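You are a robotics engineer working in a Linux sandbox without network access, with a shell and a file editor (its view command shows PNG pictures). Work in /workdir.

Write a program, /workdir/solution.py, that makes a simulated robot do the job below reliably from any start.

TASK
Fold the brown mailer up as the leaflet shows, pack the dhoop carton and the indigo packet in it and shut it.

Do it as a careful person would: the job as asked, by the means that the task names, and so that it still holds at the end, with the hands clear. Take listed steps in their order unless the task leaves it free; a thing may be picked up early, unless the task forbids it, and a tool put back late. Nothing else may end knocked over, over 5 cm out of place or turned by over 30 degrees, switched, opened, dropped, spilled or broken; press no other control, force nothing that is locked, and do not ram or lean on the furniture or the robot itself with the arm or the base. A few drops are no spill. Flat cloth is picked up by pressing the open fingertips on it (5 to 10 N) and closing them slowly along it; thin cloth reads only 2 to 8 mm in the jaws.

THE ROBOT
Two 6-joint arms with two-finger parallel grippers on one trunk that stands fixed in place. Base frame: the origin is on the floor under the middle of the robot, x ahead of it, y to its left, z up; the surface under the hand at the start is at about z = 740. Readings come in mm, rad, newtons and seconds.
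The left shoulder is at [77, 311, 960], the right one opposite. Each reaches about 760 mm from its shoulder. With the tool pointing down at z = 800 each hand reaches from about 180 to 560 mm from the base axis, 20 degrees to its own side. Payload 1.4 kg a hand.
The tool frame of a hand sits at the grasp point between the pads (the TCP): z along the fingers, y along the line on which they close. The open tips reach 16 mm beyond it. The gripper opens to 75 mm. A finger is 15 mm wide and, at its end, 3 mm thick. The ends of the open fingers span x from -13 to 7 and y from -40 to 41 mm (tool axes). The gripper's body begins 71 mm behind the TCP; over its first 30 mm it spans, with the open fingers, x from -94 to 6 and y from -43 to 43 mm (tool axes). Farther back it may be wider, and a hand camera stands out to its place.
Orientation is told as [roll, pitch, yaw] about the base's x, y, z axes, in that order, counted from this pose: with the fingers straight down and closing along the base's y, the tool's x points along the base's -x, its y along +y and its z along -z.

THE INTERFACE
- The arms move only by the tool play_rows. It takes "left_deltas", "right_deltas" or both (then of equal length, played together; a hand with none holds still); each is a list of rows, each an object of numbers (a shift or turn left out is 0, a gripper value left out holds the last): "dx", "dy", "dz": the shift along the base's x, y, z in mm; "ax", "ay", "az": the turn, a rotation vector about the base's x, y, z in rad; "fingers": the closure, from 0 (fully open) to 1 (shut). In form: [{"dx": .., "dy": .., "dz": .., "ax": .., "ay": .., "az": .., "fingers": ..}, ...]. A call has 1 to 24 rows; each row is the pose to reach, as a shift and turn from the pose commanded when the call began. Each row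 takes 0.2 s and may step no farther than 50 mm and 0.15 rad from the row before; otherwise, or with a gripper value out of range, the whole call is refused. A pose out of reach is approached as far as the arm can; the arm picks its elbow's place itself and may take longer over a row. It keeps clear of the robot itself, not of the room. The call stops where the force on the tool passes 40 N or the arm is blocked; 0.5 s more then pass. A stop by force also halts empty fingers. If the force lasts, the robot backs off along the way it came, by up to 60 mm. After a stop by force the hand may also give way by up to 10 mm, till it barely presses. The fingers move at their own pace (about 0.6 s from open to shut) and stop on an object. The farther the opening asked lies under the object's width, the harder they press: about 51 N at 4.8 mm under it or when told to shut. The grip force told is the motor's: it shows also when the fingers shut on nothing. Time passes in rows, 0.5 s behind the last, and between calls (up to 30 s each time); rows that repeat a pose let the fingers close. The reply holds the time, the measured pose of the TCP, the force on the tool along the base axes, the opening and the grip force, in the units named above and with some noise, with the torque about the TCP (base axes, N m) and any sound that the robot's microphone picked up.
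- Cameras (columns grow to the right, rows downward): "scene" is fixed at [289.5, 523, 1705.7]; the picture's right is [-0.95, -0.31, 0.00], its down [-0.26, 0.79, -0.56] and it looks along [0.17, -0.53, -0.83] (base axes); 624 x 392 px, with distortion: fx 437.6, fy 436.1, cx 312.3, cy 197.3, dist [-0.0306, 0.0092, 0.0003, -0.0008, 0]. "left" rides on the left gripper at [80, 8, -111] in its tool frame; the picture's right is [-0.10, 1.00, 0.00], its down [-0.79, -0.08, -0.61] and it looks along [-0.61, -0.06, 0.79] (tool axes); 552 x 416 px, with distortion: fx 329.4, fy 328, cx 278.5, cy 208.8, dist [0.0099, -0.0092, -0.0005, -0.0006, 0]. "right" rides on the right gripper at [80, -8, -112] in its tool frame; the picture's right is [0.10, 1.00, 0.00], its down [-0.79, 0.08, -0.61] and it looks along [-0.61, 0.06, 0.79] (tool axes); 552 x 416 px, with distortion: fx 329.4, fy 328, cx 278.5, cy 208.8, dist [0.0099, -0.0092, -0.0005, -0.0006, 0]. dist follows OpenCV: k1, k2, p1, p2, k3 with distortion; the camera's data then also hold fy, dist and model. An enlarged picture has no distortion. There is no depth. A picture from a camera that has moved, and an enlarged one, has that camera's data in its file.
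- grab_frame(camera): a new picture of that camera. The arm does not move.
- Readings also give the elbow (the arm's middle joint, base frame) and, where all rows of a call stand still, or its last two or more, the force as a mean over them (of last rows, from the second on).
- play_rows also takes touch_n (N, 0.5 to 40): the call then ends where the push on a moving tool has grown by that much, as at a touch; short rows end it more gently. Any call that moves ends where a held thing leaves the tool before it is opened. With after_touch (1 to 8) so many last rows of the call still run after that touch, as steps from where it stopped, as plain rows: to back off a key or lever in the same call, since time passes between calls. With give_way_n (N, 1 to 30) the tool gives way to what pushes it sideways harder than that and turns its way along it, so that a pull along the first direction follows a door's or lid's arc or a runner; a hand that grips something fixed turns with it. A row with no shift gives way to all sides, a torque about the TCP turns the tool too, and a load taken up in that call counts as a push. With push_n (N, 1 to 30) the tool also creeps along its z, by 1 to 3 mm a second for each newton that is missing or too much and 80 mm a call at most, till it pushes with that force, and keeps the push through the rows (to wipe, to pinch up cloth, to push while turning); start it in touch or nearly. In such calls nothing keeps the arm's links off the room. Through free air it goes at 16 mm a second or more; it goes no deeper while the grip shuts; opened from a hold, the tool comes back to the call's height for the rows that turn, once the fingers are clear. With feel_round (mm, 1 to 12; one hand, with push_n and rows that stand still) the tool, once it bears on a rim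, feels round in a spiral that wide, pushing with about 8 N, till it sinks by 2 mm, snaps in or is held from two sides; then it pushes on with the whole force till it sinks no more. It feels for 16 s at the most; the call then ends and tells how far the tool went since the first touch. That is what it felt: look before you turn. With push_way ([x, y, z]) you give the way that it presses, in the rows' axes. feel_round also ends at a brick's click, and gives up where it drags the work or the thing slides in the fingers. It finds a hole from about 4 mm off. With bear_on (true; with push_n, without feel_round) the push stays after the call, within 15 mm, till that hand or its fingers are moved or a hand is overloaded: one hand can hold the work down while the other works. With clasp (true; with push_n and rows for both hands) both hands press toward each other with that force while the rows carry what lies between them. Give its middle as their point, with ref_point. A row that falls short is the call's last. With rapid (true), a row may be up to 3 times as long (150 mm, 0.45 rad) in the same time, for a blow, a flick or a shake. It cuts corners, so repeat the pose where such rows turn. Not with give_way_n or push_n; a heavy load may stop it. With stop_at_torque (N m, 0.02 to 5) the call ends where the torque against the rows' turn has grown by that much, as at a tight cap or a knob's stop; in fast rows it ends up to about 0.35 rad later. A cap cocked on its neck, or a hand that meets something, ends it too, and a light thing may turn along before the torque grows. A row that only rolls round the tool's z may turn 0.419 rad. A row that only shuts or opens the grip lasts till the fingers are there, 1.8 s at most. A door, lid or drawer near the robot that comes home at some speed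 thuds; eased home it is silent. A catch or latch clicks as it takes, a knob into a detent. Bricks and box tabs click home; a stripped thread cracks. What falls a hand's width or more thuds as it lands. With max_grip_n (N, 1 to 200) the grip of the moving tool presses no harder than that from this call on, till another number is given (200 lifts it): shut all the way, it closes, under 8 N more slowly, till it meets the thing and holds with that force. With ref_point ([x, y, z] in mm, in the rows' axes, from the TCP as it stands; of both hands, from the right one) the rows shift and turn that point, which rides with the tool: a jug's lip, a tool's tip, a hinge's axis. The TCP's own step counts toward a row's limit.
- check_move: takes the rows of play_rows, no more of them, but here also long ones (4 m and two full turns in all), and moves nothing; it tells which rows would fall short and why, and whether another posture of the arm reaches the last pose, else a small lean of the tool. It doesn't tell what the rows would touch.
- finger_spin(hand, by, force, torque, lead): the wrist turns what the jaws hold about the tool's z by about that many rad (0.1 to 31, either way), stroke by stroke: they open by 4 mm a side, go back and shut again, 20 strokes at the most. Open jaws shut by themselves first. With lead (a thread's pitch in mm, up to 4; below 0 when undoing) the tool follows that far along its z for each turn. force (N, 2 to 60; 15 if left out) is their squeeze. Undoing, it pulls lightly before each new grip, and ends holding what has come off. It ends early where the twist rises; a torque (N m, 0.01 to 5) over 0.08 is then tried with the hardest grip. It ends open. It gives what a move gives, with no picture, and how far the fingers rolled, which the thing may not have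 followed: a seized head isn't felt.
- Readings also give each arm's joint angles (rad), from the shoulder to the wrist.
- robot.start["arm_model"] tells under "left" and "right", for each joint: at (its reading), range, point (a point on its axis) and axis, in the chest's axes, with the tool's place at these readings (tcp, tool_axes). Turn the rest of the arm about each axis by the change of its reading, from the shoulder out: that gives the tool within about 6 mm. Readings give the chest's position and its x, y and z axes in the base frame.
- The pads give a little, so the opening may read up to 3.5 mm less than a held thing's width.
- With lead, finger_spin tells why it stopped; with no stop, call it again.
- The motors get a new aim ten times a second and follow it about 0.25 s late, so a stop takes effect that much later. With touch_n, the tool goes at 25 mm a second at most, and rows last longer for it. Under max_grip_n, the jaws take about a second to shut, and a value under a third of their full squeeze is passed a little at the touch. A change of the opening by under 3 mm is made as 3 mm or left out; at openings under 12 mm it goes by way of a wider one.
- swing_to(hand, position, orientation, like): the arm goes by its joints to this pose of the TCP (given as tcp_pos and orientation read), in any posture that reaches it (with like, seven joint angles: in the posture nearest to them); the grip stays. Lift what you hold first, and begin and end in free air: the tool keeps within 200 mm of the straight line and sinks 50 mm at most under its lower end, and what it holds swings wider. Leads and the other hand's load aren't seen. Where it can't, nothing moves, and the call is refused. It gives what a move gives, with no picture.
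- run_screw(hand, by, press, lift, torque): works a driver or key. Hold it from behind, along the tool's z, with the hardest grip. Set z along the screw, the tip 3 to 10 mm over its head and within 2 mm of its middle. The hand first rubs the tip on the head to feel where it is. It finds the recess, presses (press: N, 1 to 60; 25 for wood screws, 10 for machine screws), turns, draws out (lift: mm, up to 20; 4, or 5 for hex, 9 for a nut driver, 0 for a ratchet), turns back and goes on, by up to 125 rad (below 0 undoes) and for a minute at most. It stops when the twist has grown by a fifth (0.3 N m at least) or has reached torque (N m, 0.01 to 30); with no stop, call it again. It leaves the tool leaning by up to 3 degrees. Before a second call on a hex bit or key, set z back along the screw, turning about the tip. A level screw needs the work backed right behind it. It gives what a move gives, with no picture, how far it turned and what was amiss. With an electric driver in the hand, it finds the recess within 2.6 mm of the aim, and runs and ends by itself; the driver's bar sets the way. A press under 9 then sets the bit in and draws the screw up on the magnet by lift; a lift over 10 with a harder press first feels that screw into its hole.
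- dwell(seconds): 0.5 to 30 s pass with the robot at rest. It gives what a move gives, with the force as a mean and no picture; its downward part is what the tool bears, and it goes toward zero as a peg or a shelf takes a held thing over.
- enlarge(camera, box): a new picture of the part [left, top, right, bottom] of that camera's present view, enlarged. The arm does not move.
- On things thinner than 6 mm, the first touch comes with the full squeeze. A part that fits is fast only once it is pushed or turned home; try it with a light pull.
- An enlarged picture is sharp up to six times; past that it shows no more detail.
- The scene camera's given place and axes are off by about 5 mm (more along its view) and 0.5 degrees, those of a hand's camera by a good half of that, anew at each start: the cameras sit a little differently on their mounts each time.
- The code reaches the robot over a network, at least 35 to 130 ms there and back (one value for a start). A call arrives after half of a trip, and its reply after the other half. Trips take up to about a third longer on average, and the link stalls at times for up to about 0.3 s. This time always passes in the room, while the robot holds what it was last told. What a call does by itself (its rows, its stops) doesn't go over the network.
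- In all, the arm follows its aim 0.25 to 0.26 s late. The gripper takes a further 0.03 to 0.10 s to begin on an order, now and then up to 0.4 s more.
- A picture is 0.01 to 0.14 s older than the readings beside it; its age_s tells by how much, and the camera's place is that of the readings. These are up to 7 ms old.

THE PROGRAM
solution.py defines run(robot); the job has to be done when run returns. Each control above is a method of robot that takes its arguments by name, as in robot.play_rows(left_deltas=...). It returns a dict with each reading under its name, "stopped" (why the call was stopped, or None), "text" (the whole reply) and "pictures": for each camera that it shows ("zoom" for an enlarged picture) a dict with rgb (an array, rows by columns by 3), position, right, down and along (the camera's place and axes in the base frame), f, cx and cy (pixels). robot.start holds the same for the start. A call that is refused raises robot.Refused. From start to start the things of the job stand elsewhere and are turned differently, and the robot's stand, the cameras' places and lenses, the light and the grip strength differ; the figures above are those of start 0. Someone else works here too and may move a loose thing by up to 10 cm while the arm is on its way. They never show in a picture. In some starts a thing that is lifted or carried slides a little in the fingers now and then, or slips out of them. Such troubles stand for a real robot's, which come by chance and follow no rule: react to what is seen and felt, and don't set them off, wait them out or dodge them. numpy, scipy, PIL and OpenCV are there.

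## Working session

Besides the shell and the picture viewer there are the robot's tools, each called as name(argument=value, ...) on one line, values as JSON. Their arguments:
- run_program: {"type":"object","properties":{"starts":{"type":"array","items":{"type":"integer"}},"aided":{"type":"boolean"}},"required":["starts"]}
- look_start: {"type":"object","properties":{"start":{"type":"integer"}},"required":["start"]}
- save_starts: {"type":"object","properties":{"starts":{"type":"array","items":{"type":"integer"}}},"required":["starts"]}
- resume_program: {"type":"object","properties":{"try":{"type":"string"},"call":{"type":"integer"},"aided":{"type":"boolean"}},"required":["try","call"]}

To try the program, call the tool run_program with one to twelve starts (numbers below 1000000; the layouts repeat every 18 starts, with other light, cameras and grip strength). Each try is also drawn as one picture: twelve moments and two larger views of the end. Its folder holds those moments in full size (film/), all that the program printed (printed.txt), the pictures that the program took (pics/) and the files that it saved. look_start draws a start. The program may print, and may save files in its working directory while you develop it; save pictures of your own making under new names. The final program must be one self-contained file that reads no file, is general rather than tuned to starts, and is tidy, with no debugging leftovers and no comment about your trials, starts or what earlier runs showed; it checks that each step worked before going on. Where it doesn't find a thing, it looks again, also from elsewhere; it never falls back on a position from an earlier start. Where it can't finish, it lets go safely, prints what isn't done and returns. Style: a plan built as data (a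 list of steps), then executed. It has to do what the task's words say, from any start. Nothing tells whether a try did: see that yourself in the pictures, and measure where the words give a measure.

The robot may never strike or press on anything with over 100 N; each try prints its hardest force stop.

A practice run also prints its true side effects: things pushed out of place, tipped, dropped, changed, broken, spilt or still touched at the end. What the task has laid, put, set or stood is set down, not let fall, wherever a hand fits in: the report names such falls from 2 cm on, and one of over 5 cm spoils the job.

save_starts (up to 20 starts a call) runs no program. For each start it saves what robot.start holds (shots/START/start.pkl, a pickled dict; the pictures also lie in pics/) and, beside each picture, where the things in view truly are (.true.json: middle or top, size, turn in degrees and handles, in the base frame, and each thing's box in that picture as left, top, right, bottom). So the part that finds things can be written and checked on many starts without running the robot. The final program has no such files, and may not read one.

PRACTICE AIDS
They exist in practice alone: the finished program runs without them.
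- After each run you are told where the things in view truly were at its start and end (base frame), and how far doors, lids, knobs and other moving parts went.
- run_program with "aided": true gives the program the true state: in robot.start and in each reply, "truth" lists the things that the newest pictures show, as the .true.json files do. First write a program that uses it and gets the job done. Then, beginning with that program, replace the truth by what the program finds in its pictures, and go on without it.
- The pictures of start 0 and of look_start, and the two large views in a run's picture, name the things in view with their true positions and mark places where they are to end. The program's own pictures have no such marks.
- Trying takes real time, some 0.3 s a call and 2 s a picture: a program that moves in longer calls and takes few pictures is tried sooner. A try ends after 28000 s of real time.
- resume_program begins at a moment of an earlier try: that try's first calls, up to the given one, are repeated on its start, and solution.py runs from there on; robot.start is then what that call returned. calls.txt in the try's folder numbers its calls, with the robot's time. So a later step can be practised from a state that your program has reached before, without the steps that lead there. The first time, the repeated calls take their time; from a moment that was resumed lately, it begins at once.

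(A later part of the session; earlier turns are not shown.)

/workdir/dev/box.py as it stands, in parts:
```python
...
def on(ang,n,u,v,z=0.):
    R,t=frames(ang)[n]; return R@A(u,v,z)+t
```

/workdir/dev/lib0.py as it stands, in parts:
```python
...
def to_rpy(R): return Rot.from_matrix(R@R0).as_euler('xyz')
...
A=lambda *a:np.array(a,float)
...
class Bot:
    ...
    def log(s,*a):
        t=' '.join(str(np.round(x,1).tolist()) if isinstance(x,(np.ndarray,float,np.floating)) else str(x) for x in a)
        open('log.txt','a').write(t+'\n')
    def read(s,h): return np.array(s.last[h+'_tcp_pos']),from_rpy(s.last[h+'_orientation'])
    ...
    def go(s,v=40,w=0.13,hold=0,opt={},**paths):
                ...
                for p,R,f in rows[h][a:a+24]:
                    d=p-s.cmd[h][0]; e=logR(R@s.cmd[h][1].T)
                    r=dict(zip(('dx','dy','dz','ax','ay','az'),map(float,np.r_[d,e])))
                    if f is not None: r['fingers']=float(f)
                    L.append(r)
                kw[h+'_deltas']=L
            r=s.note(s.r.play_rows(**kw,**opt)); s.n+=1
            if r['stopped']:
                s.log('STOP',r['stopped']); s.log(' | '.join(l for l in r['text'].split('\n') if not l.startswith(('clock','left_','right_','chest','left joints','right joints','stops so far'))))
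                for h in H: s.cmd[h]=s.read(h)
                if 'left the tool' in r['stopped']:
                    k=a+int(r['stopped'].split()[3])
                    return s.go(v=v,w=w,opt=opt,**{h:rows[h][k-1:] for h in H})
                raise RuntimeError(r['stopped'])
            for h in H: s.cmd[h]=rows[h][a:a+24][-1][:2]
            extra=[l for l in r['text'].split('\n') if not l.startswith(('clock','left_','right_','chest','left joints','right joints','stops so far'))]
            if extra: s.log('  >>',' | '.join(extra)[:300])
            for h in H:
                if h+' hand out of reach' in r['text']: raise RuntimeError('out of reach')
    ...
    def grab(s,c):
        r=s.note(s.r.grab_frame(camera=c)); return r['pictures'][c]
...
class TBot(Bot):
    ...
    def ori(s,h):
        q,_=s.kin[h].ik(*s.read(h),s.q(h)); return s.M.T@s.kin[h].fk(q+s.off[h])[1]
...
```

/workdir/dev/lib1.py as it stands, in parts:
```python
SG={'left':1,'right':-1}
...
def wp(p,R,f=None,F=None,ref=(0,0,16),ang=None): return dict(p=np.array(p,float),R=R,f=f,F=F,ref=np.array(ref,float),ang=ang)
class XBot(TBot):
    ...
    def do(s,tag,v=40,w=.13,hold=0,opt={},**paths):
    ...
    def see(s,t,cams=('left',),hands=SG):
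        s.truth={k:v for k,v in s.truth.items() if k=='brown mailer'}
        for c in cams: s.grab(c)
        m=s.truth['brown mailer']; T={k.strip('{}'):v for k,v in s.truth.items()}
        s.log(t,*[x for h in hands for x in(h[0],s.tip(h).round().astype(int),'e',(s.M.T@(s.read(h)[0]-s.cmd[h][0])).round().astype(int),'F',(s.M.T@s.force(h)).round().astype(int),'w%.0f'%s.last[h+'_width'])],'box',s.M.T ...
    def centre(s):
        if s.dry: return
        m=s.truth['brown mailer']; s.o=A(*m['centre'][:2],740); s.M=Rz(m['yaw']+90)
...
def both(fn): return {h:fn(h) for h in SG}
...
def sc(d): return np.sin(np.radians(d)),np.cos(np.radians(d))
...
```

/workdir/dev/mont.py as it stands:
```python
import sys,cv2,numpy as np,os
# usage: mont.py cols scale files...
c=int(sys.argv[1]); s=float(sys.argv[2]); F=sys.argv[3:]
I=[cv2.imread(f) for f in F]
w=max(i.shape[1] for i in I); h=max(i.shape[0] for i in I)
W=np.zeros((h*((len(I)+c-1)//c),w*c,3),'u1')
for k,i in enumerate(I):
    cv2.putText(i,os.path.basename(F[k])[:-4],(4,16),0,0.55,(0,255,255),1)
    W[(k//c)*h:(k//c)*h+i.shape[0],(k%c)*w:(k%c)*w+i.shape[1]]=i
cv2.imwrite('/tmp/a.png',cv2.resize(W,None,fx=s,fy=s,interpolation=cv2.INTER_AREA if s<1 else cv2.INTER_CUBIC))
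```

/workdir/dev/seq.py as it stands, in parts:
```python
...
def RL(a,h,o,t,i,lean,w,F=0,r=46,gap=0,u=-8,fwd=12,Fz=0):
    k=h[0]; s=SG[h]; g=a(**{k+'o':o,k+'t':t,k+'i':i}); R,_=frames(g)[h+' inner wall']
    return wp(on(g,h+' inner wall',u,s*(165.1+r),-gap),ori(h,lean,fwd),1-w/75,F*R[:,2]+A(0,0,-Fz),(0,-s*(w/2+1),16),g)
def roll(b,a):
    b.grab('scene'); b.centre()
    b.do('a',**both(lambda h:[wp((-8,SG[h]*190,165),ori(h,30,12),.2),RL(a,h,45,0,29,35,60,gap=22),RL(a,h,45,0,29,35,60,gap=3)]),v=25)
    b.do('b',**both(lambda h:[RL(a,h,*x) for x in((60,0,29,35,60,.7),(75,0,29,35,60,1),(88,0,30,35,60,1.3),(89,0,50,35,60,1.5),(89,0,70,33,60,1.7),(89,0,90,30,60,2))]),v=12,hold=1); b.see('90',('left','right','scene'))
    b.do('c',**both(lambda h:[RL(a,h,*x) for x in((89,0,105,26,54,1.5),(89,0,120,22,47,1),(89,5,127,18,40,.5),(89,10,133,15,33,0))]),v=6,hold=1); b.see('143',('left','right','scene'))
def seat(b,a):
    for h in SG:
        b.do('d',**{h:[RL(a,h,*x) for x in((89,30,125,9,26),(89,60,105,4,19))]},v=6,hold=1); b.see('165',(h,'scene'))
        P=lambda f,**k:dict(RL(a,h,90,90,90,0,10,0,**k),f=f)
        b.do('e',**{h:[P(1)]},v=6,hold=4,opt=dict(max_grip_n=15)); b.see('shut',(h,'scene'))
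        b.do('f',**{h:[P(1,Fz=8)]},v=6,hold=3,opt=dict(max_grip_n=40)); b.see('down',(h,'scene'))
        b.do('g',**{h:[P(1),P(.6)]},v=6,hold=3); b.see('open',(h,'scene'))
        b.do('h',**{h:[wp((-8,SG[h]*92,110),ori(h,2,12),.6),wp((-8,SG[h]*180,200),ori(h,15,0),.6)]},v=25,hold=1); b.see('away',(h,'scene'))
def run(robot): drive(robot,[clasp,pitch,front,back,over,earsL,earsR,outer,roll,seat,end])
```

resume_program(try="runs/034_start5", call=132, aided=true)

```text
start 5: the program ran to its end; ended at 286 s after 41 calls; force stops 0; side effects: none; picture: runs/036_start5/film.png
truly, at the start (base frame, mm): brown mailer middle [393.0, 37.0, 741.0], turned -84.0 degrees; dhoop carton middle [391.0, 367.0, 749.0], turned 173.0 degrees; brown mailer inside top [397.0, 37.0, 743.0], turned -84.0 degrees; indigo packet middle [427.0, -303.0, 751.0], turned -109.0 degrees; brown mailer left wall top middle [376.0, 198.0, 741.0], turned to 0.0 degrees (shut 90.0, open 0.0); brown mailer left inner wall middle [373.0, 233.0, 741.0], turned to 0.0 degrees (shut 90.0, open 0.0); brown mailer left outer wall middle [380.0, 162.0, 741.0], turned to -0.0 degrees (shut 90.0, open 0.0); brown mailer left front ear middle [294.0, 142.0, 741.0], turned to -0.0 degrees (shut 90.0, open 0.0); brown mailer right front ear middle [317.0, -86.0, 741.0], turned to -0.0 degrees (shut 90.0, open 0.0); brown mailer left back ear middle [468.0, 160.0, 741.0], turned to 0.0 degrees (shut 90.0, open 0.0); brown mailer front wall middle [304.0, 28.0, 741.0], turned to 0.0 degrees (shut 90.0, open 0.0); brown mailer right outer wall middle [406.0, -88.0, 741.0], turned to -0.0 degrees (shut 90.0, open 0.0); brown mailer right wall top middle [409.0, -124.0, 741.0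], turned to 0.0 degrees (shut 90.0, open 0.0); brown mailer right inner wall middle [413.0, -159.0, 741.0], turned to 0.0 degrees (shut 90.0, open 0.0); brown mailer back wall middle [481.0, 46.0, 741.0], turned to -0.0 degrees (shut 90.0, open 0.0); brown mailer left lid wing middle [558.0, 161.0, 741.0], turned to 0.0 degrees (shut 90.0, open 0.0)
truly, at the end (base frame, mm): brown mailer middle [320.0, -87.0, 783.0], turned -75.0 degrees; dhoop carton middle [391.0, 367.0, 749.0], turned 173.0 degrees; brown mailer inside top [323.0, -86.0, 781.0], turned -75.0 degrees; indigo packet middle [427.0, -303.0, 751.0], turned -109.0 degrees; brown mailer right front ear middle [345.0, -175.0, 834.0], turned to 86.2 degrees (shut 90.0, open 0.0); brown mailer right inner wall middle [396.0, -175.0, 829.0], turned to 78.5 degrees (shut 90.0, open 0.0); brown mailer right wall top middle [393.0, -206.0, 819.0], turned to 29.6 degrees (shut 90.0, open 0.0); brown mailer right outer wall middle [367.0, -192.0, 800.0], turned to 51.7 degrees (shut 90.0, open 0.0); brown mailer front wall middle [303.0, -91.0, 851.0], turned to 80.0 degrees (shut 90.0, open 0.0); brown mailer right back ear middle [394.0, -163.0, 778.0], turned to 84.4 degrees (shut 90.0, open 0.0); brown mailer left wall top middle [323.0, 55.0, 818.0], turned to 27.2 degrees (shut 90.0, open 0.0); brown mailer left inner wall middle [345.0, 34.0, 832.0], turned to 70.3 degrees (shut 90.0, open 0.0); brown mailer right lid wing middle [490.0, -152.0, 763.0], turned to -0.5 degrees (shut 90.0, open 0.0); brown mailer back wall middle [383.0, -70.0, 757.0], turned to 78.3 degrees (shut 90.0, open 0.0); brown mailer left outer wall middle [308.0, 29.0, 800.0], turned to 49.3 degrees (shut 90.0, open 0.0); brown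 mailer left front ear middle [298.0, 2.0, 834.0], turned to 86.2 degrees (shut 90.0, open 0.0)
truly, parts that move: brown mailer left wall top turns from 90 (shut) to 0 (open) degrees: 0 at the start, 0 to 55.5 on the way, 27.2 at the end; brown mailer left inner wall turns from 90 (shut) to 0 (open) degrees: 0 at the start, 0 to 128.6 on the way, 70.3 at the end; brown mailer left outer wall turns from 90 (shut) to 0 (open) degrees: -0 at the start, -0 to 90.5 on the way, 49.3 at the end; brown mailer left front ear turns from 90 (shut) to 0 (open) degrees: -0 at the start, -0 to 90 on the way, 86.2 at the end; brown mailer right front ear turns from 90 (shut) to 0 (open) degrees: -0 at the start, -0 to 90 on the way, 86.2 at the end; brown mailer left back ear turns from 90 (shut) to 0 (open) degrees: 0 at the start, 0 to 90 on the way, 89.4 at the end; brown mailer front wall turns from 90 (shut) to 0 (open) degrees: 0 at the start, 0 to 83 on the way, 80 at the end; brown mailer right outer wall turns from 90 (shut) to 0 (open) degrees: -0 at the start, -0 to 90.4 on the way, 51.7 at the end
```

```bash
cd /workdir; ./lg; d=$(ls -d runs/* | tail -1); python3 dev/mont.py 3 .75 $(ls $d/pics/*_left.png | tail -4 | head -2) $(ls $d/pics/*_left.png | tail -1) $(ls $d/pics/*_right.png | tail -2) $(ls $d/pics/*_scene.png | tail -1)
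```

```text
/workdir/runs/036_start5
== roll
90 l [-9, 48, 78] e [3, -6, 10] F [-1, 1, 2] w60 r [-11, -48, 78] e [1, 6, 9] F [0, 0, 2] w60 box [-0.1, -2.0, 1.0] -87.0 0 F=83 B=78 lfe=89 lbe=89 lw=-1 lo=88 lt=12 li=77 rfe=90 rbe=90 ro=90 rt=13 ri=76
143 l [-5, 60, 46] e [3, -4, 7] F [-1, 1, 1] w34 r [-7, -61, 44] e [1, 3, 6] F [-2, -1, 2] w33 box [0.9, -2.0, 1.0] -87.0 0 F=83 B=79 lfe=90 lbe=90 lo=90 lt=10 li=128 rfe=90 rbe=90 ro=90 rt=10 ri=130
== seat
165 l [-4, 70, 39] e [3, -4, 12] F [-1, 1, 4] w20 r [-7, -61, 44] e [1, 2, 6] F [-2, -2, 4] w33 box [0.9, -3.0, 1.0] -87.0 0 F=83 B=79 lfe=90 lbe=90 lo=90 lt=34 li=125 rfe=90 rbe=90 ro=90 rt=9 ri=130
shut l [-4, 77, 37] e [4, -8, 16] F [-2, 0, 6] w17 r [-7, -61, 44] e [1, 2, 6] F [-2, -1, 3] w33 box [0.9, -3.0, 1.0] -87.0 0 F=83 B=79 lfe=90 lbe=90 lo=90 lt=40 li=124 rfe=90 rbe=90 ro=90 rt=9 ri=130
down l [-4, 81, 34] e [18, -15, 30] F [-1, 0, 13] w9 r [-7, -61, 44] e [1, 2, 6] F [-2, -1, 2] w33 box [0.9, -3.0, 2.0] -87.0 0 F=83 B=80 lfe=90 lbe=90 lw=-1 lo=90 lt=56 li=123 rfe=90 ro=90 rt=9 ri=130
open l [-2, 77, 34] e [6, -8, 14] F [-1, 0, 3] w31 r [-7, -61, 44] e [1, 3, 6] F [-2, -1, 2] w33 box [0.9, -2.0, 1.0] -87.0 0 F=83 B=80 lfe=89 lbe=89 lo=89 lt=42 li=113 rfe=90 rbe=90 ro=90 rt=9 ri=131
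away l [-8, 180, 202] e [0, 0, 2] F [-2, 0, -1] w30 r [-7, -61, 44] e [1, 3, 6] F [-3, -2, 2] w33 box [-2.1, -1.9, 1.0] -85.0 0 F=83 B=80 L=-40 lw=-1 lt=28 li=71 rfe=90 rbe=90 ro=90 rt=8 ri=132
STOP stopped in row 3 (right hand): the held thing left the tool; the commanded pose is now the measured one
stopped in row 3 (right hand): the held thing left the tool; the commanded pose is now the measured one
165 l [-8, 180, 202] e [0, -1, 2] F [0, 0, 0] w30 r [-4, -70, 34] e [4, 4, 8] F [-2, 0, 3] w19 box [2.1, 1.9, 1.0] -86.0 0 F=83 B=80 L=-41 lw=-1 lt=27 li=71 rfe=90 rbe=90 ro=90 rt=40 ri=123
shut l [-8, 180, 202] e [0, -1, 2] F [0, 0, 0] w30 r [-2, -78, 32] e [5, 6, 11] F [-1, -1, 4] w11 box [4.1, 1.9, 2.0] -87.0 0 F=83 B=80 L=-41 lw=-1 lt=27 li=71 rfe=90 rbe=90 ro=90 rt=53 ri=122
down l [-8, 180, 202] e [0, -1, 2] F [0, 0, 0] w30 r [-3, -81, 31] e [20, 14, 27] F [1, 1, 13] w8 box [5.1, 2.8, 4.0] -88.0 1 F=83 B=81 L=-41 lw=-1 lt=27 li=71 rfe=90 rbe=90 ro=90 rt=57 ri=122
open l [-8, 180, 202] e [0, -1, 2] F [0, 0, 0] w30 r [-1, -79, 31] e [7, 5, 10] F [0, 0, 3] w30 box [4.8, -5.2, 1.0] -87.0 0 F=83 B=81 L=-41 lfe=86 lt=27 li=70 rfe=89 rbe=89 ro=89 rt=42 ri=112
away l [-8, 180, 202] e [0, -1, 2] F [0, 0, 0] w30 r [-7, -181, 200] e [1, -1, 0] F [-2, 0, -1] w30 box [-70.0, -85.6, 43.0] -75.0 49 F=80 B=78 lfe=86 lo=49 lt=27 li=70 rfe=86 rbe=84 ro=52 rt=30 ri=78
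== end
173 285.6 s grab_frame
```

View /tmp/a.png

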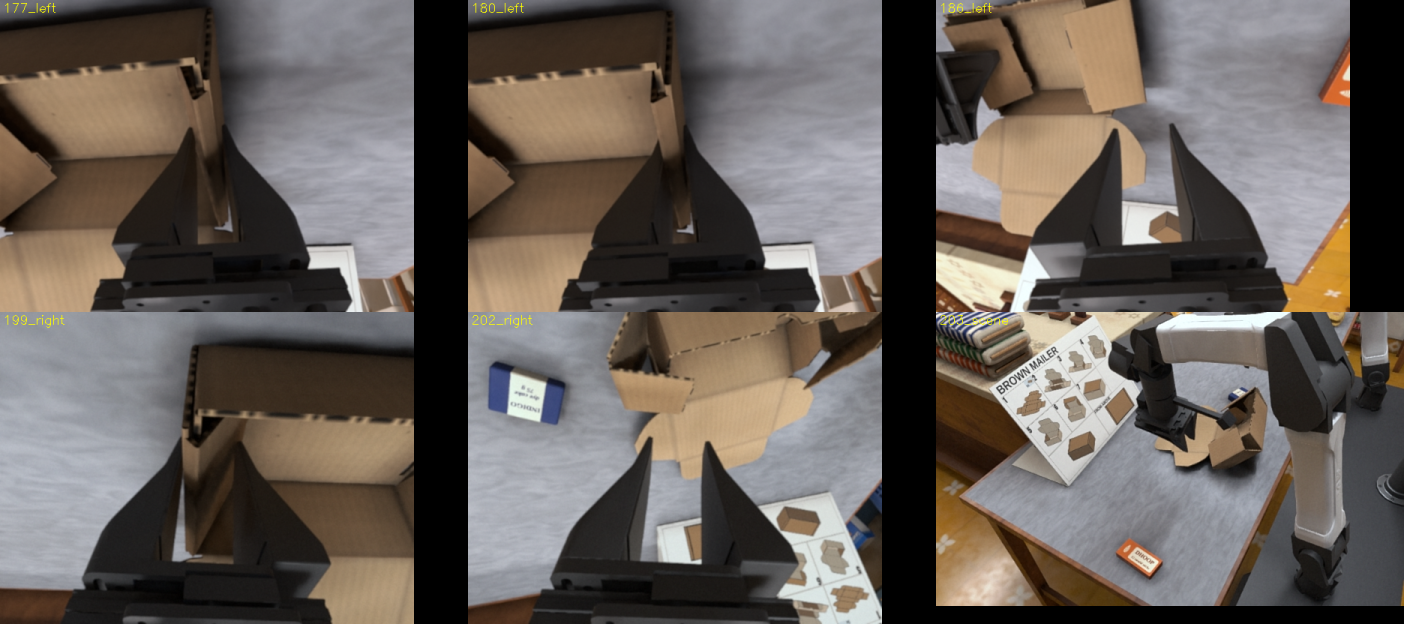

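```bash
cd /workdir
python3 - <<'E'
s=open('dev/seq.py').read()
a=s.index("def seat(b,a)"); e=s.index("def run(robot)")
s=s[:a]+'''def seat(b,a):
    h='left'
    b.do('d',**{h:[RL(a,h,*x,Fz=2) for x in((89,30,125,9,26),(89,50,115,4,19))]},v=6,hold=1); b.see('165',(h,'scene'))
    P=lambda Fz,z=30,lean=0:wp((-8,SG[h]*90,z),ori(h,lean,8),1,(0,0,-Fz))
    b.do('e',**{h:[P(0)]},v=6,hold=4,opt=dict(max_grip_n=20)); b.see('shut',(h,'scene'),[h])
    for F in(10,18,26,32):
        b.do('f',**{h:[P(F)]},v=8,hold=2); b.see('down%d'%F,(h,'scene'),[h]); b.log(b.last.get('sound'),b.last['left_grip_force'],[l for l in b.last['text'].split('\\n') if 'click' in l])
    b.do('g',**{h:[P(0,20)]},v=12,hold=1);b.do('g',**{h:[dict(P(0,20),f=.45)]},v=6,hold=3); b.see('open',(h,'scene'))
    b.do('h',**{h:[wp((-8,SG[h]*92,110),ori(h,2,12),.45),wp((-8,SG[h]*220,200),ori(h,25,0),.45)]},v=25,hold=1); b.see('away',(h,'scene'))
    h='right'
    b.do('d',**{h:[RL(a,h,*x,Fz=2) for x in((89,30,125,9,26),(89,50,115,4,19))]},v=6,hold=1); b.see('165',(h,'scene'),[h])
    b.do('e',**{h:[P(2)]},v=6,hold=4,opt=dict(max_grip_n=30)); b.see('shut',(h,'scene'),[h])
    for l in(-8,-16,-24,-30):
        b.do('f',**{h:[wp((-8,SG[h]*90,66),ori(h,l,8),1,(0,0,-10),(0,0,-20))]},v=8,w=.05,hold=2); b.see('lean%d'%l,(h,'scene'),[h]); b.log(b.last['right_width'],np.degrees(to_rpy(b.ori(h))),[l for l in b.last['text'].split('\\n') if 'click' in l])
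'''+s[e:]
open('dev/seq.py','w').write(s)
E
./mk seq runs/036:seat | grep -v fing
```

```text
== seat
== end
calls 43resume runs/036_start5 142
```

resume_program(try="runs/036_start5", call=142, aided=true)

```text
start 5: the program ran to its end; ended at 297 s after 47 calls; force stops 0; side effects: order box right side is still touched; order box right inner is still touched; picture: runs/037_start5/film.png
truly, at the start (base frame, mm): brown mailer middle [393.0, 37.0, 741.0], turned -84.0 degrees; dhoop carton middle [391.0, 367.0, 749.0], turned 173.0 degrees; brown mailer inside top [397.0, 37.0, 743.0], turned -84.0 degrees; indigo packet middle [427.0, -303.0, 751.0], turned -109.0 degrees; brown mailer left wall top middle [376.0, 198.0, 741.0], turned to 0.0 degrees (shut 90.0, open 0.0); brown mailer left inner wall middle [373.0, 233.0, 741.0], turned to 0.0 degrees (shut 90.0, open 0.0); brown mailer left outer wall middle [380.0, 162.0, 741.0], turned to -0.0 degrees (shut 90.0, open 0.0); brown mailer left front ear middle [294.0, 142.0, 741.0], turned to -0.0 degrees (shut 90.0, open 0.0); brown mailer right front ear middle [317.0, -86.0, 741.0], turned to -0.0 degrees (shut 90.0, open 0.0); brown mailer left back ear middle [468.0, 160.0, 741.0], turned to 0.0 degrees (shut 90.0, open 0.0); brown mailer front wall middle [304.0, 28.0, 741.0], turned to 0.0 degrees (shut 90.0, open 0.0); brown mailer right outer wall middle [406.0, -88.0, 741.0], turned to -0.0 degrees (shut 90.0, open 0.0); brown mailer right wall top middle [409.0, -124.0, 741.0], turned to 0.0 degrees (shut 90.0, open 0.0); brown mailer right inner wall middle [413.0, -159.0, 741.0], turned to 0.0 degrees (shut 90.0, open 0.0); brown mailer back wall middle [481.0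, 46.0, 741.0], turned to -0.0 degrees (shut 90.0, open 0.0); brown mailer left lid wing middle [558.0, 161.0, 741.0], turned to 0.0 degrees (shut 90.0, open 0.0)
truly, at the end (base frame, mm): brown mailer middle [399.0, 21.0, 741.0], turned -92.0 degrees; dhoop carton middle [391.0, 367.0, 749.0], turned 173.0 degrees; brown mailer inside top [403.0, 21.0, 743.0], turned -92.0 degrees; indigo packet middle [427.0, -303.0, 751.0], turned -109.0 degrees; brown mailer right inner wall middle [396.0, -66.0, 777.0], turned to 114.9 degrees (shut 90.0, open 0.0); brown mailer right outer wall middle [396.0, -72.0, 774.0], turned to 90.4 degrees (shut 90.0, open 0.0); brown mailer right front ear middle [361.0, -68.0, 775.0], turned to 90.0 degrees (shut 90.0, open 0.0); brown mailer right wall top middle [396.0, -68.0, 808.0], turned to 64.9 degrees (shut 90.0, open 0.0); brown mailer right back ear middle [432.0, -70.0, 776.0], turned to 90.0 degrees (shut 90.0, open 0.0); brown mailer front wall middle [339.0, 23.0, 773.0], turned to 83.2 degrees (shut 90.0, open 0.0); brown mailer back wall middle [460.0, 19.0, 774.0], turned to 81.8 degrees (shut 90.0, open 0.0); brown mailer right lid wing middle [503.0, -88.0, 842.0], turned to -0.4 degrees (shut 90.0, open 0.0); brown mailer lid middle [506.0, 18.0, 842.0], turned to -40.5 degrees (shut 90.0, open 0.0); brown mailer left inner wall middle [403.0, 128.0, 812.0], turned to 70.4 degrees (shut 90.0, open 0.0); brown mailer left wall top middle [404.0, 157.0, 795.0], turned to 33.4 degrees (shut 90.0, open 0.0); brown mailer left front ear middle [367.0, 114.0, 775.0], turned to 86.4 degrees (shut 90.0, open 0.0)
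truly, parts that move: brown mailer left wall top turns from 90 (shut) to 0 (open) degrees: 0 at the start, 0 to 60.7 on the way, 33.4 at the end; brown mailer left inner wall turns from 90 (shut) to 0 (open) degrees: 0 at the start, 0 to 128.6 on the way, 70.4 at the end; brown mailer left outer wall turns from 90 (shut) to 0 (open) degrees: -0 at the start, -0 to 90.4 on the way, 89.2 at the end; brown mailer left front ear turns from 90 (shut) to 0 (open) degrees: -0 at the start, -0 to 90 on the way, 86.4 at the end; brown mailer right front ear turns from 90 (shut) to 0 (open) degrees: -0 at the start, -0 to 90 on the way, 90 at the end; brown mailer left back ear turns from 90 (shut) to 0 (open) degrees: 0 at the start, 0 to 90.1 on the way, 86 at the end; brown mailer front wall turns from 90 (shut) to 0 (open) degrees: 0 at the start, 0 to 83.2 on the way, 83.2 at the end; brown mailer right outer wall turns from 90 (shut) to 0 (open) degrees: -0 at the start, -0 to 90.5 on the way, 90.4 at the end
```

```bash
cd /workdir; ./lg
```

```text
/workdir/runs/037_start5
== seat
STOP stopped in row 4 (left hand): the held thing left the tool; the commanded pose is now the measured one
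stopped in row 4 (left hand): the held thing left the tool; the commanded pose is now the measured one
STOP stopped in row 4 (left hand): the held thing left the tool; the commanded pose is now the measured one
stopped in row 4 (left hand): the held thing left the tool; the commanded pose is now the measured one
STOP stopped in row 3 (left hand): the held thing left the tool; the commanded pose is now the measured one
stopped in row 3 (left hand): the held thing left the tool; the commanded pose is now the measured one
165 l [-3, 73, 35] e [9, -6, 12] F [2, -3, 4] w19 r [-7, -61, 45] e [1, 3, 6] F [-1, 0, 0] w33 box [0.9, -3.0, 1.0] -87.0 0 F=83 B=79 lfe=90 lbe=90 lo=90 lt=40 li=123 rfe=90 rbe=90 ro=90 rt=9 ri=130
shut l [-3, 86, 33] e [5, -4, 3] F [-2, 2, 2] w12 box [0.9, -3.0, 1.0] -87.0 0 F=83 B=80 lfe=90 lbe=90 lo=90 lt=49 li=124 rfe=90 rbe=90 ro=90 rt=9 ri=130
down10 l [-3, 88, 31] e [18, -12, 22] F [-1, 0, 10] w9 box [0.9, -3.0, 1.0] -87.0 0 F=83 B=80 lfe=90 lbe=90 lo=90 lt=56 li=123 rfe=90 rbe=90 ro=90 rt=9 ri=130
None 22.4 []
down18 l [-4, 88, 30] e [28, -22, 37] F [0, 0, 16] w9 box [0.9, -3.0, 2.0] -87.0 0 F=83 B=81 lfe=90 lbe=90 lo=90 lt=58 li=121 rfe=90 rbe=89 ro=90 rt=9 ri=130
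None 18.3 []
down26 l [-6, 89, 27] e [38, -31, 49] F [0, -1, 24] w9 box [0.9, -3.0, 2.0] -87.0 0 F=83 B=81 lfe=90 lbe=90 lo=90 lt=60 li=120 rfe=89 rbe=89 ro=90 rt=9 ri=130
None 18.9 []
down32 l [-7, 90, 22] e [46, -37, 54] F [0, -1, 27] w9 box [0.9, -3.0, 2.0] -87.0 0 F=83 B=81 lfe=90 lbe=90 lo=90 lt=61 li=119 rfe=89 rbe=89 ro=89 rt=9 ri=130
None 20.1 []
open l [-3, 88, 26] e [5, -2, 6] F [-1, 0, 2] w42 r [-7, -61, 45] e [1, 3, 6] F [0, 0, 0] w33 box [0.9, -2.0, 1.0] -87.0 0 F=83 B=81 lfe=89 lbe=89 lo=89 lt=49 li=110 rfe=89 rbe=89 ro=89 rt=8 ri=131
away l [-9, 219, 200] e [-1, -1, 1] F [-4, -1, -2] w42 r [-8, -61, 45] e [0, 3, 7] F [1, -1, 2] w33 box [-1.0, -1.0, 1.0] -86.0 0 F=83 B=81 L=-40 lfe=87 lbe=86 lt=34 rfe=89 rbe=89 ro=89 rt=8 ri=131
STOP stopped in row 4 (right hand): the held thing left the tool; the commanded pose is now the measured one
stopped in row 4 (right hand): the held thing left the tool; the commanded pose is now the measured one
165 r [-7, -74, 33] e [5, 4, 10] F [0, 0, 4] w19 box [-1.1, -2.0, 1.0] -86.0 0 F=83 B=82 L=-40 lfe=86 lbe=86 lt=34 rfe=90 rbe=90 ro=90 rt=38 ri=125
shut r [-7, -89, 31] e [4, 3, 5] F [-2, -1, 2] w8 box [1.0, -1.0, 3.0] -88.0 1 F=83 B=82 L=-40 lfe=86 lt=34 li=70 rfe=90 rbe=90 ro=90 rt=57 ri=122
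lean-8 r [-7, -82, 65] e [11, 14, 21] F [-2, -3, 10] w9 box [7.1, 2.8, 1.0] -89.0 0 F=83 B=82 L=-40 lfe=86 lt=34 li=70 rfe=90 rbe=90 ro=90 rt=59 ri=120
9.0 [-4.0, -7.4, -0.2] []
lean-16 r [-5, -68, 65] e [11, 24, 22] F [-5, -5, 10] w11 box [12.6, 15.6, 1.0] -90.0 0 F=83 B=82 L=-40 lfe=86 lt=33 li=70 rfe=90 rbe=90 ro=90 rt=61 ri=119
11.3 [-7.6, -7.3, -1.6] []
lean-24 r [-4, -63, 66] e [9, 25, 24] F [-3, -3, 10] w16 box [13.7, 18.5, 2.0] -91.0 0 F=83 B=82 L=-40 lfe=86 lt=33 li=70 rfe=90 rbe=90 ro=90 rt=64 ri=115
15.8 [-14.2, -7.1, -2.3] []
lean-30 r [-6, -61, 64] e [5, 24, 25] F [-3, -4, 11] w20 box [12.7, 19.6, 1.0] -92.0 0 F=83 B=82 L=-40 lfe=86 lt=33 li=70 rfe=90 rbe=90 ro=90 rt=65 ri=115
19.9 [-19.8, -7.1, -2.8] []
== end
189 296.8 s grab_frame
```

```bash
cd /workdir
python3 - <<'E'
s=open('dev/seq.py').read()
a=s.index("def roll(b,a)"); e=s.index("def run(robot)")
s=s[:a]+'''def RF(a,h,o,t,i,r,lean,w,F=0,d=0,gap=0):
    s,c=sc(d); return dict(RL(a,h,o,t,i,lean,w,0,r,gap),F=A(0,-SG[h]*s,-c)*F)
def roll(b,a):
    b.grab('scene'); b.centre()
    b.do('a',**both(lambda h:[wp((-8,SG[h]*190,165),ori(h,30,12),.6),RF(a,h,45,0,29,9,35,32,gap=22),RF(a,h,45,0,29,8,35,32,gap=3)]),v=25)
    b.do('b',**both(lambda h:[RF(a,h,*x) for x in((60,0,29,7,35,32,.7,90),(75,0,29,7,35,32,1,80),(88,0,30,7,35,32,1.5,70))]),v=12,hold=1); b.see('o90',('scene',))
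    for x in((90,6,45,7,35,32,5,45),(90,12,65,7,35,32,10,33),(90,20,72,8,35,32,13,30),(90,40,72,14,35,32,8,22),(90,55,75,22,30,31,5,10),(90,70,80,32,20,27,3,0),(90,80,83,38,14,22,2,0)):
        b.do('c',**both(lambda h:[RF(a,h,*x)]),v=6,hold=1); b.see(str(x[1:4]),('scene',))
def seat(b,a):
    for h in SG:
        b.do('d',**{h:[RF(a,h,90,88,85,44,6,17,2,0)]},v=6,hold=1); b.see('165',(h,'scene'),[h])
        P=lambda Fz,z=20,lean=0,f=1:wp((-8,SG[h]*90,z),ori(h,lean,12),f,(0,0,-Fz))
        b.do('e',**{h:[P(2)]},v=6,hold=4,opt=dict(max_grip_n=30)); b.see('shut',(h,'scene'),[h]); b.log([l for l in b.last['text'].split('\\n') if 'click' in l])
        b.do('g',**{h:[P(0,f=.45)]},v=6,hold=3); b.see('open',(h,'scene'),[h])
        b.do('h',**{h:[wp((-8,SG[h]*92,110),ori(h,2,12),.45),wp((-8,SG[h]*220,200),ori(h,25,0),.45)]},v=25,hold=1); b.see('away',(h,'scene'),[h])
'''+s[e:]
open('dev/seq.py','w').write(s)
E
./mk seq runs/034:roll | grep -v "inner wall"
```

```text
== roll
== seat
== end
calls 42resume runs/034_start5 132
```

resume_program(try="runs/034_start5", call=132, aided=true)

```text
start 5: the program ran to its end; ended at 284 s after 43 calls; force stops 0; side effects: none; picture: runs/038_start5/film.png
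truly, at the start (base frame, mm): brown mailer middle [393.0, 37.0, 741.0], turned -84.0 degrees; dhoop carton middle [391.0, 367.0, 749.0], turned 173.0 degrees; brown mailer inside top [397.0, 37.0, 743.0], turned -84.0 degrees; indigo packet middle [427.0, -303.0, 751.0], turned -109.0 degrees; brown mailer left wall top middle [376.0, 198.0, 741.0], turned to 0.0 degrees (shut 90.0, open 0.0); brown mailer left inner wall middle [373.0, 233.0, 741.0], turned to 0.0 degrees (shut 90.0, open 0.0); brown mailer left outer wall middle [380.0, 162.0, 741.0], turned to -0.0 degrees (shut 90.0, open 0.0); brown mailer left front ear middle [294.0, 142.0, 741.0], turned to -0.0 degrees (shut 90.0, open 0.0); brown mailer right front ear middle [317.0, -86.0, 741.0], turned to -0.0 degrees (shut 90.0, open 0.0); brown mailer left back ear middle [468.0, 160.0, 741.0], turned to 0.0 degrees (shut 90.0, open 0.0); brown mailer front wall middle [304.0, 28.0, 741.0], turned to 0.0 degrees (shut 90.0, open 0.0); brown mailer right outer wall middle [406.0, -88.0, 741.0], turned to -0.0 degrees (shut 90.0, open 0.0); brown mailer right wall top middle [409.0, -124.0, 741.0], turned to 0.0 degrees (shut 90.0, open 0.0); brown mailer right inner wall middle [413.0, -159.0, 741.0], turned to 0.0 degrees (shut 90.0, open 0.0); brown mailer back wall middle [481.0, 46.0, 741.0], turned to -0.0 degrees (shut 90.0, open 0.0); brown mailer left lid wing middle [558.0, 161.0, 741.0], turned to 0.0 degrees (shut 90.0, open 0.0)
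truly, at the end (base frame, mm): brown mailer middle [388.0, 24.0, 741.0], turned -90.0 degrees; dhoop carton middle [391.0, 367.0, 749.0], turned 173.0 degrees; indigo packet middle [427.0, -303.0, 751.0], turned -109.0 degrees; brown mailer left inner wall middle [387.0, 133.0, 819.0], turned to 64.9 degrees (shut 90.0, open 0.0); brown mailer left wall top middle [387.0, 158.0, 797.0], turned to 24.7 degrees (shut 90.0, open 0.0); brown mailer left lid wing middle [509.0, 131.0, 833.0], turned to -1.4 degrees (shut 90.0, open 0.0); brown mailer left outer wall middle [387.0, 137.0, 768.0], turned to 53.0 degrees (shut 90.0, open 0.0); brown mailer left front ear middle [346.0, 116.0, 778.0], turned to 86.4 degrees (shut 90.0, open 0.0); brown mailer right inner wall middle [388.0, -84.0, 829.0], turned to 27.0 degrees (shut 90.0, open 0.0); brown mailer left back ear middle [429.0, 116.0, 779.0], turned to 86.2 degrees (shut 90.0, open 0.0); brown mailer right wall top middle [389.0, -103.0, 800.0], turned to 42.1 degrees (shut 90.0, open 0.0); brown mailer right lid wing middle [510.0, -81.0, 834.0], turned to -0.4 degrees (shut 90.0, open 0.0); brown mailer right outer wall middle [388.0, -87.0, 769.0], turned to 57.5 degrees (shut 90.0, open 0.0); brown mailer right front ear middle [347.0, -66.0, 778.0], turned to 90.1 degrees (shut 90.0, open 0.0); brown mailer right back ear middle [430.0, -66.0, 779.0], turned to 88.3 degrees (shut 90.0, open 0.0); brown mailer lid middle [509.0, 25.0, 834.0], turned to -40.1 degrees (shut 90.0, open 0.0)
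truly, parts that move: brown mailer left wall top turns from 90 (shut) to 0 (open) degrees: 0 at the start, 0 to 50.3 on the way, 24.7 at the end; brown mailer left inner wall turns from 90 (shut) to 0 (open) degrees: 0 at the start, 0 to 116.1 on the way, 64.9 at the end; brown mailer left outer wall turns from 90 (shut) to 0 (open) degrees: -0 at the start, -0 to 95 on the way, 53 at the end; brown mailer left front ear turns from 90 (shut) to 0 (open) degrees: -0 at the start, -0 to 136.3 on the way, 86.4 at the end; brown mailer right front ear turns from 90 (shut) to 0 (open) degrees: -0 at the start, -0 to 153.9 on the way, 90.1 at the end; brown mailer left back ear turns from 90 (shut) to 0 (open) degrees: 0 at the start, 0 to 114.5 on the way, 86.2 at the end; brown mailer front wall turns from 90 (shut) to 0 (open) degrees: 0 at the start, 0 to 82.5 on the way, 74 at the end; brown mailer right outer wall turns from 90 (shut) to 0 (open) degrees: -0 at the start, -0 to 101.7 on the way, 57.5 at the end
```

```bash
cd /workdir; ./lg | grep -v "^stopped" | sed 's/ [lr][fb]e=[0-9-]*//g'
```

```text
/workdir/runs/038_start5
== roll
o90 l [-12, 94, 79] e [-2, 4, -3] F [-2, 2, 0] w33 r [-12, -93, 78] e [-2, -3, -3] F [0, -1, -1] w33 box [-2.1, -1.9, 2.0] -87.0 0 lw=-1 lo=88 lt=1 li=30 ro=90 rt=1 ri=26
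(6, 45, 7) l [-12, 88, 78] e [3, 4, 4] F [1, 3, 3] w33 r [-12, -88, 77] e [3, -5, 4] F [0, -3, 3] w32 box [-2.0, -0.9, 1.0] -87.0 0 lw=-1 lo=91 lt=6 li=35 ro=92 rt=5 ri=27
(12, 65, 7) l [-12, 85, 76] e [11, -1, 18] F [1, 5, 8] w33 r [-12, -86, 76] e [12, -2, 18] F [-1, -6, 9] w33 box [-2.0, -0.9, 1.0] -87.0 0 F=82 lw=-1 lo=92 lt=10 li=41 ro=93 rt=11 ri=33
(20, 72, 8) l [-12, 82, 75] e [16, -5, 26] F [-4, 7, 11] w33 r [-12, -84, 75] e [17, 0, 26] F [-1, -4, 13] w33 box [-2.0, -0.9, 1.0] -87.0 0 F=82 lw=-1 lo=94 lt=14 li=44 ro=94 rt=15 ri=34
(40, 72, 14) l [-11, 79, 73] e [10, -4, 24] F [-3, 6, 12] w33 r [-12, -81, 74] e [10, 0, 26] F [-2, -7, 11] w33 box [-2.0, -0.9, 1.0] -87.0 0 F=82 lw=-1 lo=95 lt=30 li=44 ro=96 rt=19 ri=35
(55, 75, 22) l [-11, 65, 66] e [7, -14, 23] F [-3, 1, 8] w30 r [-12, -72, 69] e [7, 7, 26] F [-4, -4, 10] w30 box [-2.0, -0.9, 1.0] -87.0 0 F=77 B=76 lo=95 lt=50 li=55 ro=100 rt=63 ri=31
(70, 80, 32) l [-10, 63, 65] e [4, -13, 31] F [-3, 4, 14] w26 r [-11, -70, 67] e [4, 6, 33] F [-3, -8, 18] w27 box [-2.0, -0.9, 1.0] -87.0 0 F=77 B=75 lo=95 lt=44 li=66 ro=101 rt=77 ri=12
(80, 83, 38) l [-10, 67, 62] e [2, -11, 35] F [-4, 6, 19] w22 r [-11, -70, 66] e [2, 8, 39] F [-5, -7, 19] w22 box [-2.0, -0.9, 1.0] -87.0 0 F=76 B=74 lo=95 lt=30 li=90 ro=102 rt=80 ri=8
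== seat
STOP stopped in row 3 (left hand): the held thing left the tool; the commanded pose is now the measured one
165 l [-11, 77, 57] e [1, -6, 39] F [-6, 7, 24] w15 box [-3.0, 0.1, 1.0] -87.0 0 F=75 B=74 lo=90 lt=32 li=114 ro=99 rt=62 ri=24
shut l [-10, 85, 55] e [1, -6, 40] F [-5, 6, 23] w16 box [-3.0, 0.1, 1.0] -87.0 0 F=75 B=74 lo=90 lt=33 li=112 ro=99 rt=62 ri=24
[]
open l [-5, 78, 30] e [3, -11, 10] F [-2, 0, 5] w41 box [-3.0, 0.1, 1.0] -87.0 0 F=75 B=74 lo=89 lt=34 li=109 ro=99 rt=62 ri=24
away l [-6, 217, 199] e [2, -3, -1] F [1, -1, 0] w41 box [-2.9, 2.1, 1.0] -87.0 0 F=74 B=74 L=-40 lt=25 li=65 ro=97 rt=63 ri=24
165 r [-12, -71, 72] e [1, 11, 53] F [-4, -1, 6] w17 box [-1.9, 2.1, 1.0] -87.0 0 F=74 B=74 L=-40 lt=25 li=65 ro=97 rt=62 ri=24
shut r [-10, -76, 72] e [2, 15, 57] F [-2, -1, 8] w1 box [-1.9, 2.1, 1.0] -87.0 0 F=74 B=73 L=-40 lt=25 li=65 ro=96 rt=61 ri=24
[]
open r [-8, -78, 71] e [0, 11, 52] F [0, 0, 6] w40 box [1.7, 20.0, 1.0] -89.0 0 F=74 B=73 L=-40 lw=-1 lt=25 li=65 ro=95 rt=57 ri=27
away r [-8, -208, 238] e [1, 11, 38] F [-2, 1, -1] w40 box [1.8, 23.0, 1.0] -90.0 0 L=-40 lw=-1 lo=53 lt=25 li=65 ro=58 rt=42 ri=27
== end
175 284.3 s grab_frame
```

```bash
cd /workdir
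python3 - <<'E'
s=open('dev/lib0.py').read()
s=s.replace("for h in H: s.cmd[h]=s.read(h)\n","for h in s.cmd: s.cmd[h]=s.read(h)\n").replace("; s.log(' | '.join(l for l in r['text'].split('\\n') if not l.startswith(('clock','left_','right_','chest','left joints','right joints','stops so far'))))","")
open('dev/lib0.py','w').write(s)
s=open('dev/seq.py').read()
a=s.index("def roll(b,a)"); e=s.index("def seat(b,a)")
s=s[:a]+'''def roll(b,a):
    b.grab('scene'); b.centre()
    b.do('a',**both(lambda h:[wp((-8,SG[h]*190,165),ori(h,30,12),.3),RF(a,h,45,0,29,11,35,52,gap=22),RF(a,h,45,0,29,10,35,52,gap=3)]),v=25)
    b.do('b',**both(lambda h:[RF(a,h,*x) for x in((60,0,29,10,35,52,.7,90),(75,0,29,10,35,52,1,80),(88,0,30,10,35,52,1.5,70))]),v=12,hold=1); b.see('o90',('scene',))
    for x in((90,6,45,10,35,52,4,45),(90,12,60,10,35,52,8,30),(90,20,60,10,35,52,12,22),(90,40,55,10,35,52,12,15),(90,65,50,10,35,52,12,10),(90,85,45,10,35,52,12,8)):
        b.do('c',**both(lambda h:[RF(a,h,*x)]),v=6,hold=1); b.see(str(x[1:4]),('scene',))
def roll2(b,a):
    b.do('c',**both(lambda h:[RF(a,h,*x) for x in((90,60,40,10,35,52,3,35),(90,55,35,20,35,52,2,40),(90,55,40,30,35,50,2,30))]),v=6,hold=1); b.see('r30',('scene',))
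    for x in((90,65,55,34,28,40,2,0),(90,75,65,38,20,32,2,0),(90,82,75,42,14,24,2,0)):
        b.do('c',**both(lambda h:[RF(a,h,*x)]),v=6,hold=1); b.see(str(x[1:4]),('scene',))
'''+s[e:].replace('roll,seat','roll,roll2,seat')
open('dev/seq.py','w').write(s)
E
./mk seq runs/034:roll | grep -v "inner wall"
```

```text
== roll
== roll2
== seat
== end
calls 48resume runs/034_start5 132
```

resume_program(try="runs/034_start5", call=132, aided=true)

```text
start 5: the program ran to its end; ended at 295 s after 50 calls; force stops 0; side effects: none; picture: runs/039_start5/film.png
truly, at the start (base frame, mm): brown mailer middle [393.0, 37.0, 741.0], turned -84.0 degrees; dhoop carton middle [391.0, 367.0, 749.0], turned 173.0 degrees; brown mailer inside top [397.0, 37.0, 743.0], turned -84.0 degrees; indigo packet middle [427.0, -303.0, 751.0], turned -109.0 degrees; brown mailer left wall top middle [376.0, 198.0, 741.0], turned to 0.0 degrees (shut 90.0, open 0.0); brown mailer left inner wall middle [373.0, 233.0, 741.0], turned to 0.0 degrees (shut 90.0, open 0.0); brown mailer left outer wall middle [380.0, 162.0, 741.0], turned to -0.0 degrees (shut 90.0, open 0.0); brown mailer left front ear middle [294.0, 142.0, 741.0], turned to -0.0 degrees (shut 90.0, open 0.0); brown mailer right front ear middle [317.0, -86.0, 741.0], turned to -0.0 degrees (shut 90.0, open 0.0); brown mailer left back ear middle [468.0, 160.0, 741.0], turned to 0.0 degrees (shut 90.0, open 0.0); brown mailer front wall middle [304.0, 28.0, 741.0], turned to 0.0 degrees (shut 90.0, open 0.0); brown mailer right outer wall middle [406.0, -88.0, 741.0], turned to -0.0 degrees (shut 90.0, open 0.0); brown mailer right wall top middle [409.0, -124.0, 741.0], turned to 0.0 degrees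 (shut 90.0, open 0.0); brown mailer right inner wall middle [413.0, -159.0, 741.0], turned to 0.0 degrees (shut 90.0, open 0.0); brown mailer back wall middle [481.0, 46.0, 741.0], turned to -0.0 degrees (shut 90.0, open 0.0); brown mailer left lid wing middle [558.0, 161.0, 741.0], turned to 0.0 degrees (shut 90.0, open 0.0)
truly, at the end (base frame, mm): brown mailer middle [320.0, -49.0, 784.0], turned -78.0 degrees; dhoop carton middle [391.0, 367.0, 749.0], turned 173.0 degrees; brown mailer inside top [324.0, -49.0, 782.0], turned -78.0 degrees; indigo packet middle [427.0, -303.0, 751.0], turned -109.0 degrees; brown mailer right wall top middle [389.0, -170.0, 820.0], turned to 35.8 degrees (shut 90.0, open 0.0); brown mailer right inner wall middle [395.0, -139.0, 831.0], turned to 67.0 degrees (shut 90.0, open 0.0); brown mailer right front ear middle [341.0, -139.0, 835.0], turned to 86.2 degrees (shut 90.0, open 0.0); brown mailer right outer wall middle [363.0, -156.0, 801.0], turned to 53.3 degrees (shut 90.0, open 0.0); brown mailer left wall top middle [331.0, 92.0, 818.0], turned to 35.0 degrees (shut 90.0, open 0.0); brown mailer left inner wall middle [351.0, 67.0, 830.0], turned to 67.6 degrees (shut 90.0, open 0.0); brown mailer right back ear middle [390.0, -129.0, 778.0], turned to 84.8 degrees (shut 90.0, open 0.0); brown mailer front wall middle [304.0, -53.0, 852.0], turned to 80.0 degrees (shut 90.0, open 0.0); brown mailer left outer wall middle [315.0, 66.0, 800.0], turned to 49.9 degrees (shut 90.0, open 0.0); brown mailer left front ear middle [303.0, 41.0, 835.0], turned to 86.2 degrees (shut 90.0, open 0.0); brown mailer right lid wing middle [486.0, -123.0, 762.0], turned to -0.4 degrees (shut 90.0, open 0.0); brown mailer left lid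 wing middle [442.0, 85.0, 762.0], turned to -1.4 degrees (shut 90.0, open 0.0)
truly, parts that move: brown mailer left wall top turns from 90 (shut) to 0 (open) degrees: 0 at the start, 0 to 65.2 on the way, 35 at the end; brown mailer left inner wall turns from 90 (shut) to 0 (open) degrees: 0 at the start, 0 to 121.2 on the way, 67.6 at the end; brown mailer left outer wall turns from 90 (shut) to 0 (open) degrees: -0 at the start, -0 to 92.3 on the way, 49.9 at the end; brown mailer left front ear turns from 90 (shut) to 0 (open) degrees: -0 at the start, -0 to 106.7 on the way, 86.2 at the end; brown mailer right front ear turns from 90 (shut) to 0 (open) degrees: -0 at the start, -0 to 124.2 on the way, 86.2 at the end; brown mailer left back ear turns from 90 (shut) to 0 (open) degrees: 0 at the start, 0 to 100.2 on the way, 86.2 at the end; brown mailer front wall turns from 90 (shut) to 0 (open) degrees: 0 at the start, 0 to 82.5 on the way, 80 at the end; brown mailer right outer wall turns from 90 (shut) to 0 (open) degrees: -0 at the start, -0 to 93.5 on the way, 53.3 at the end
```

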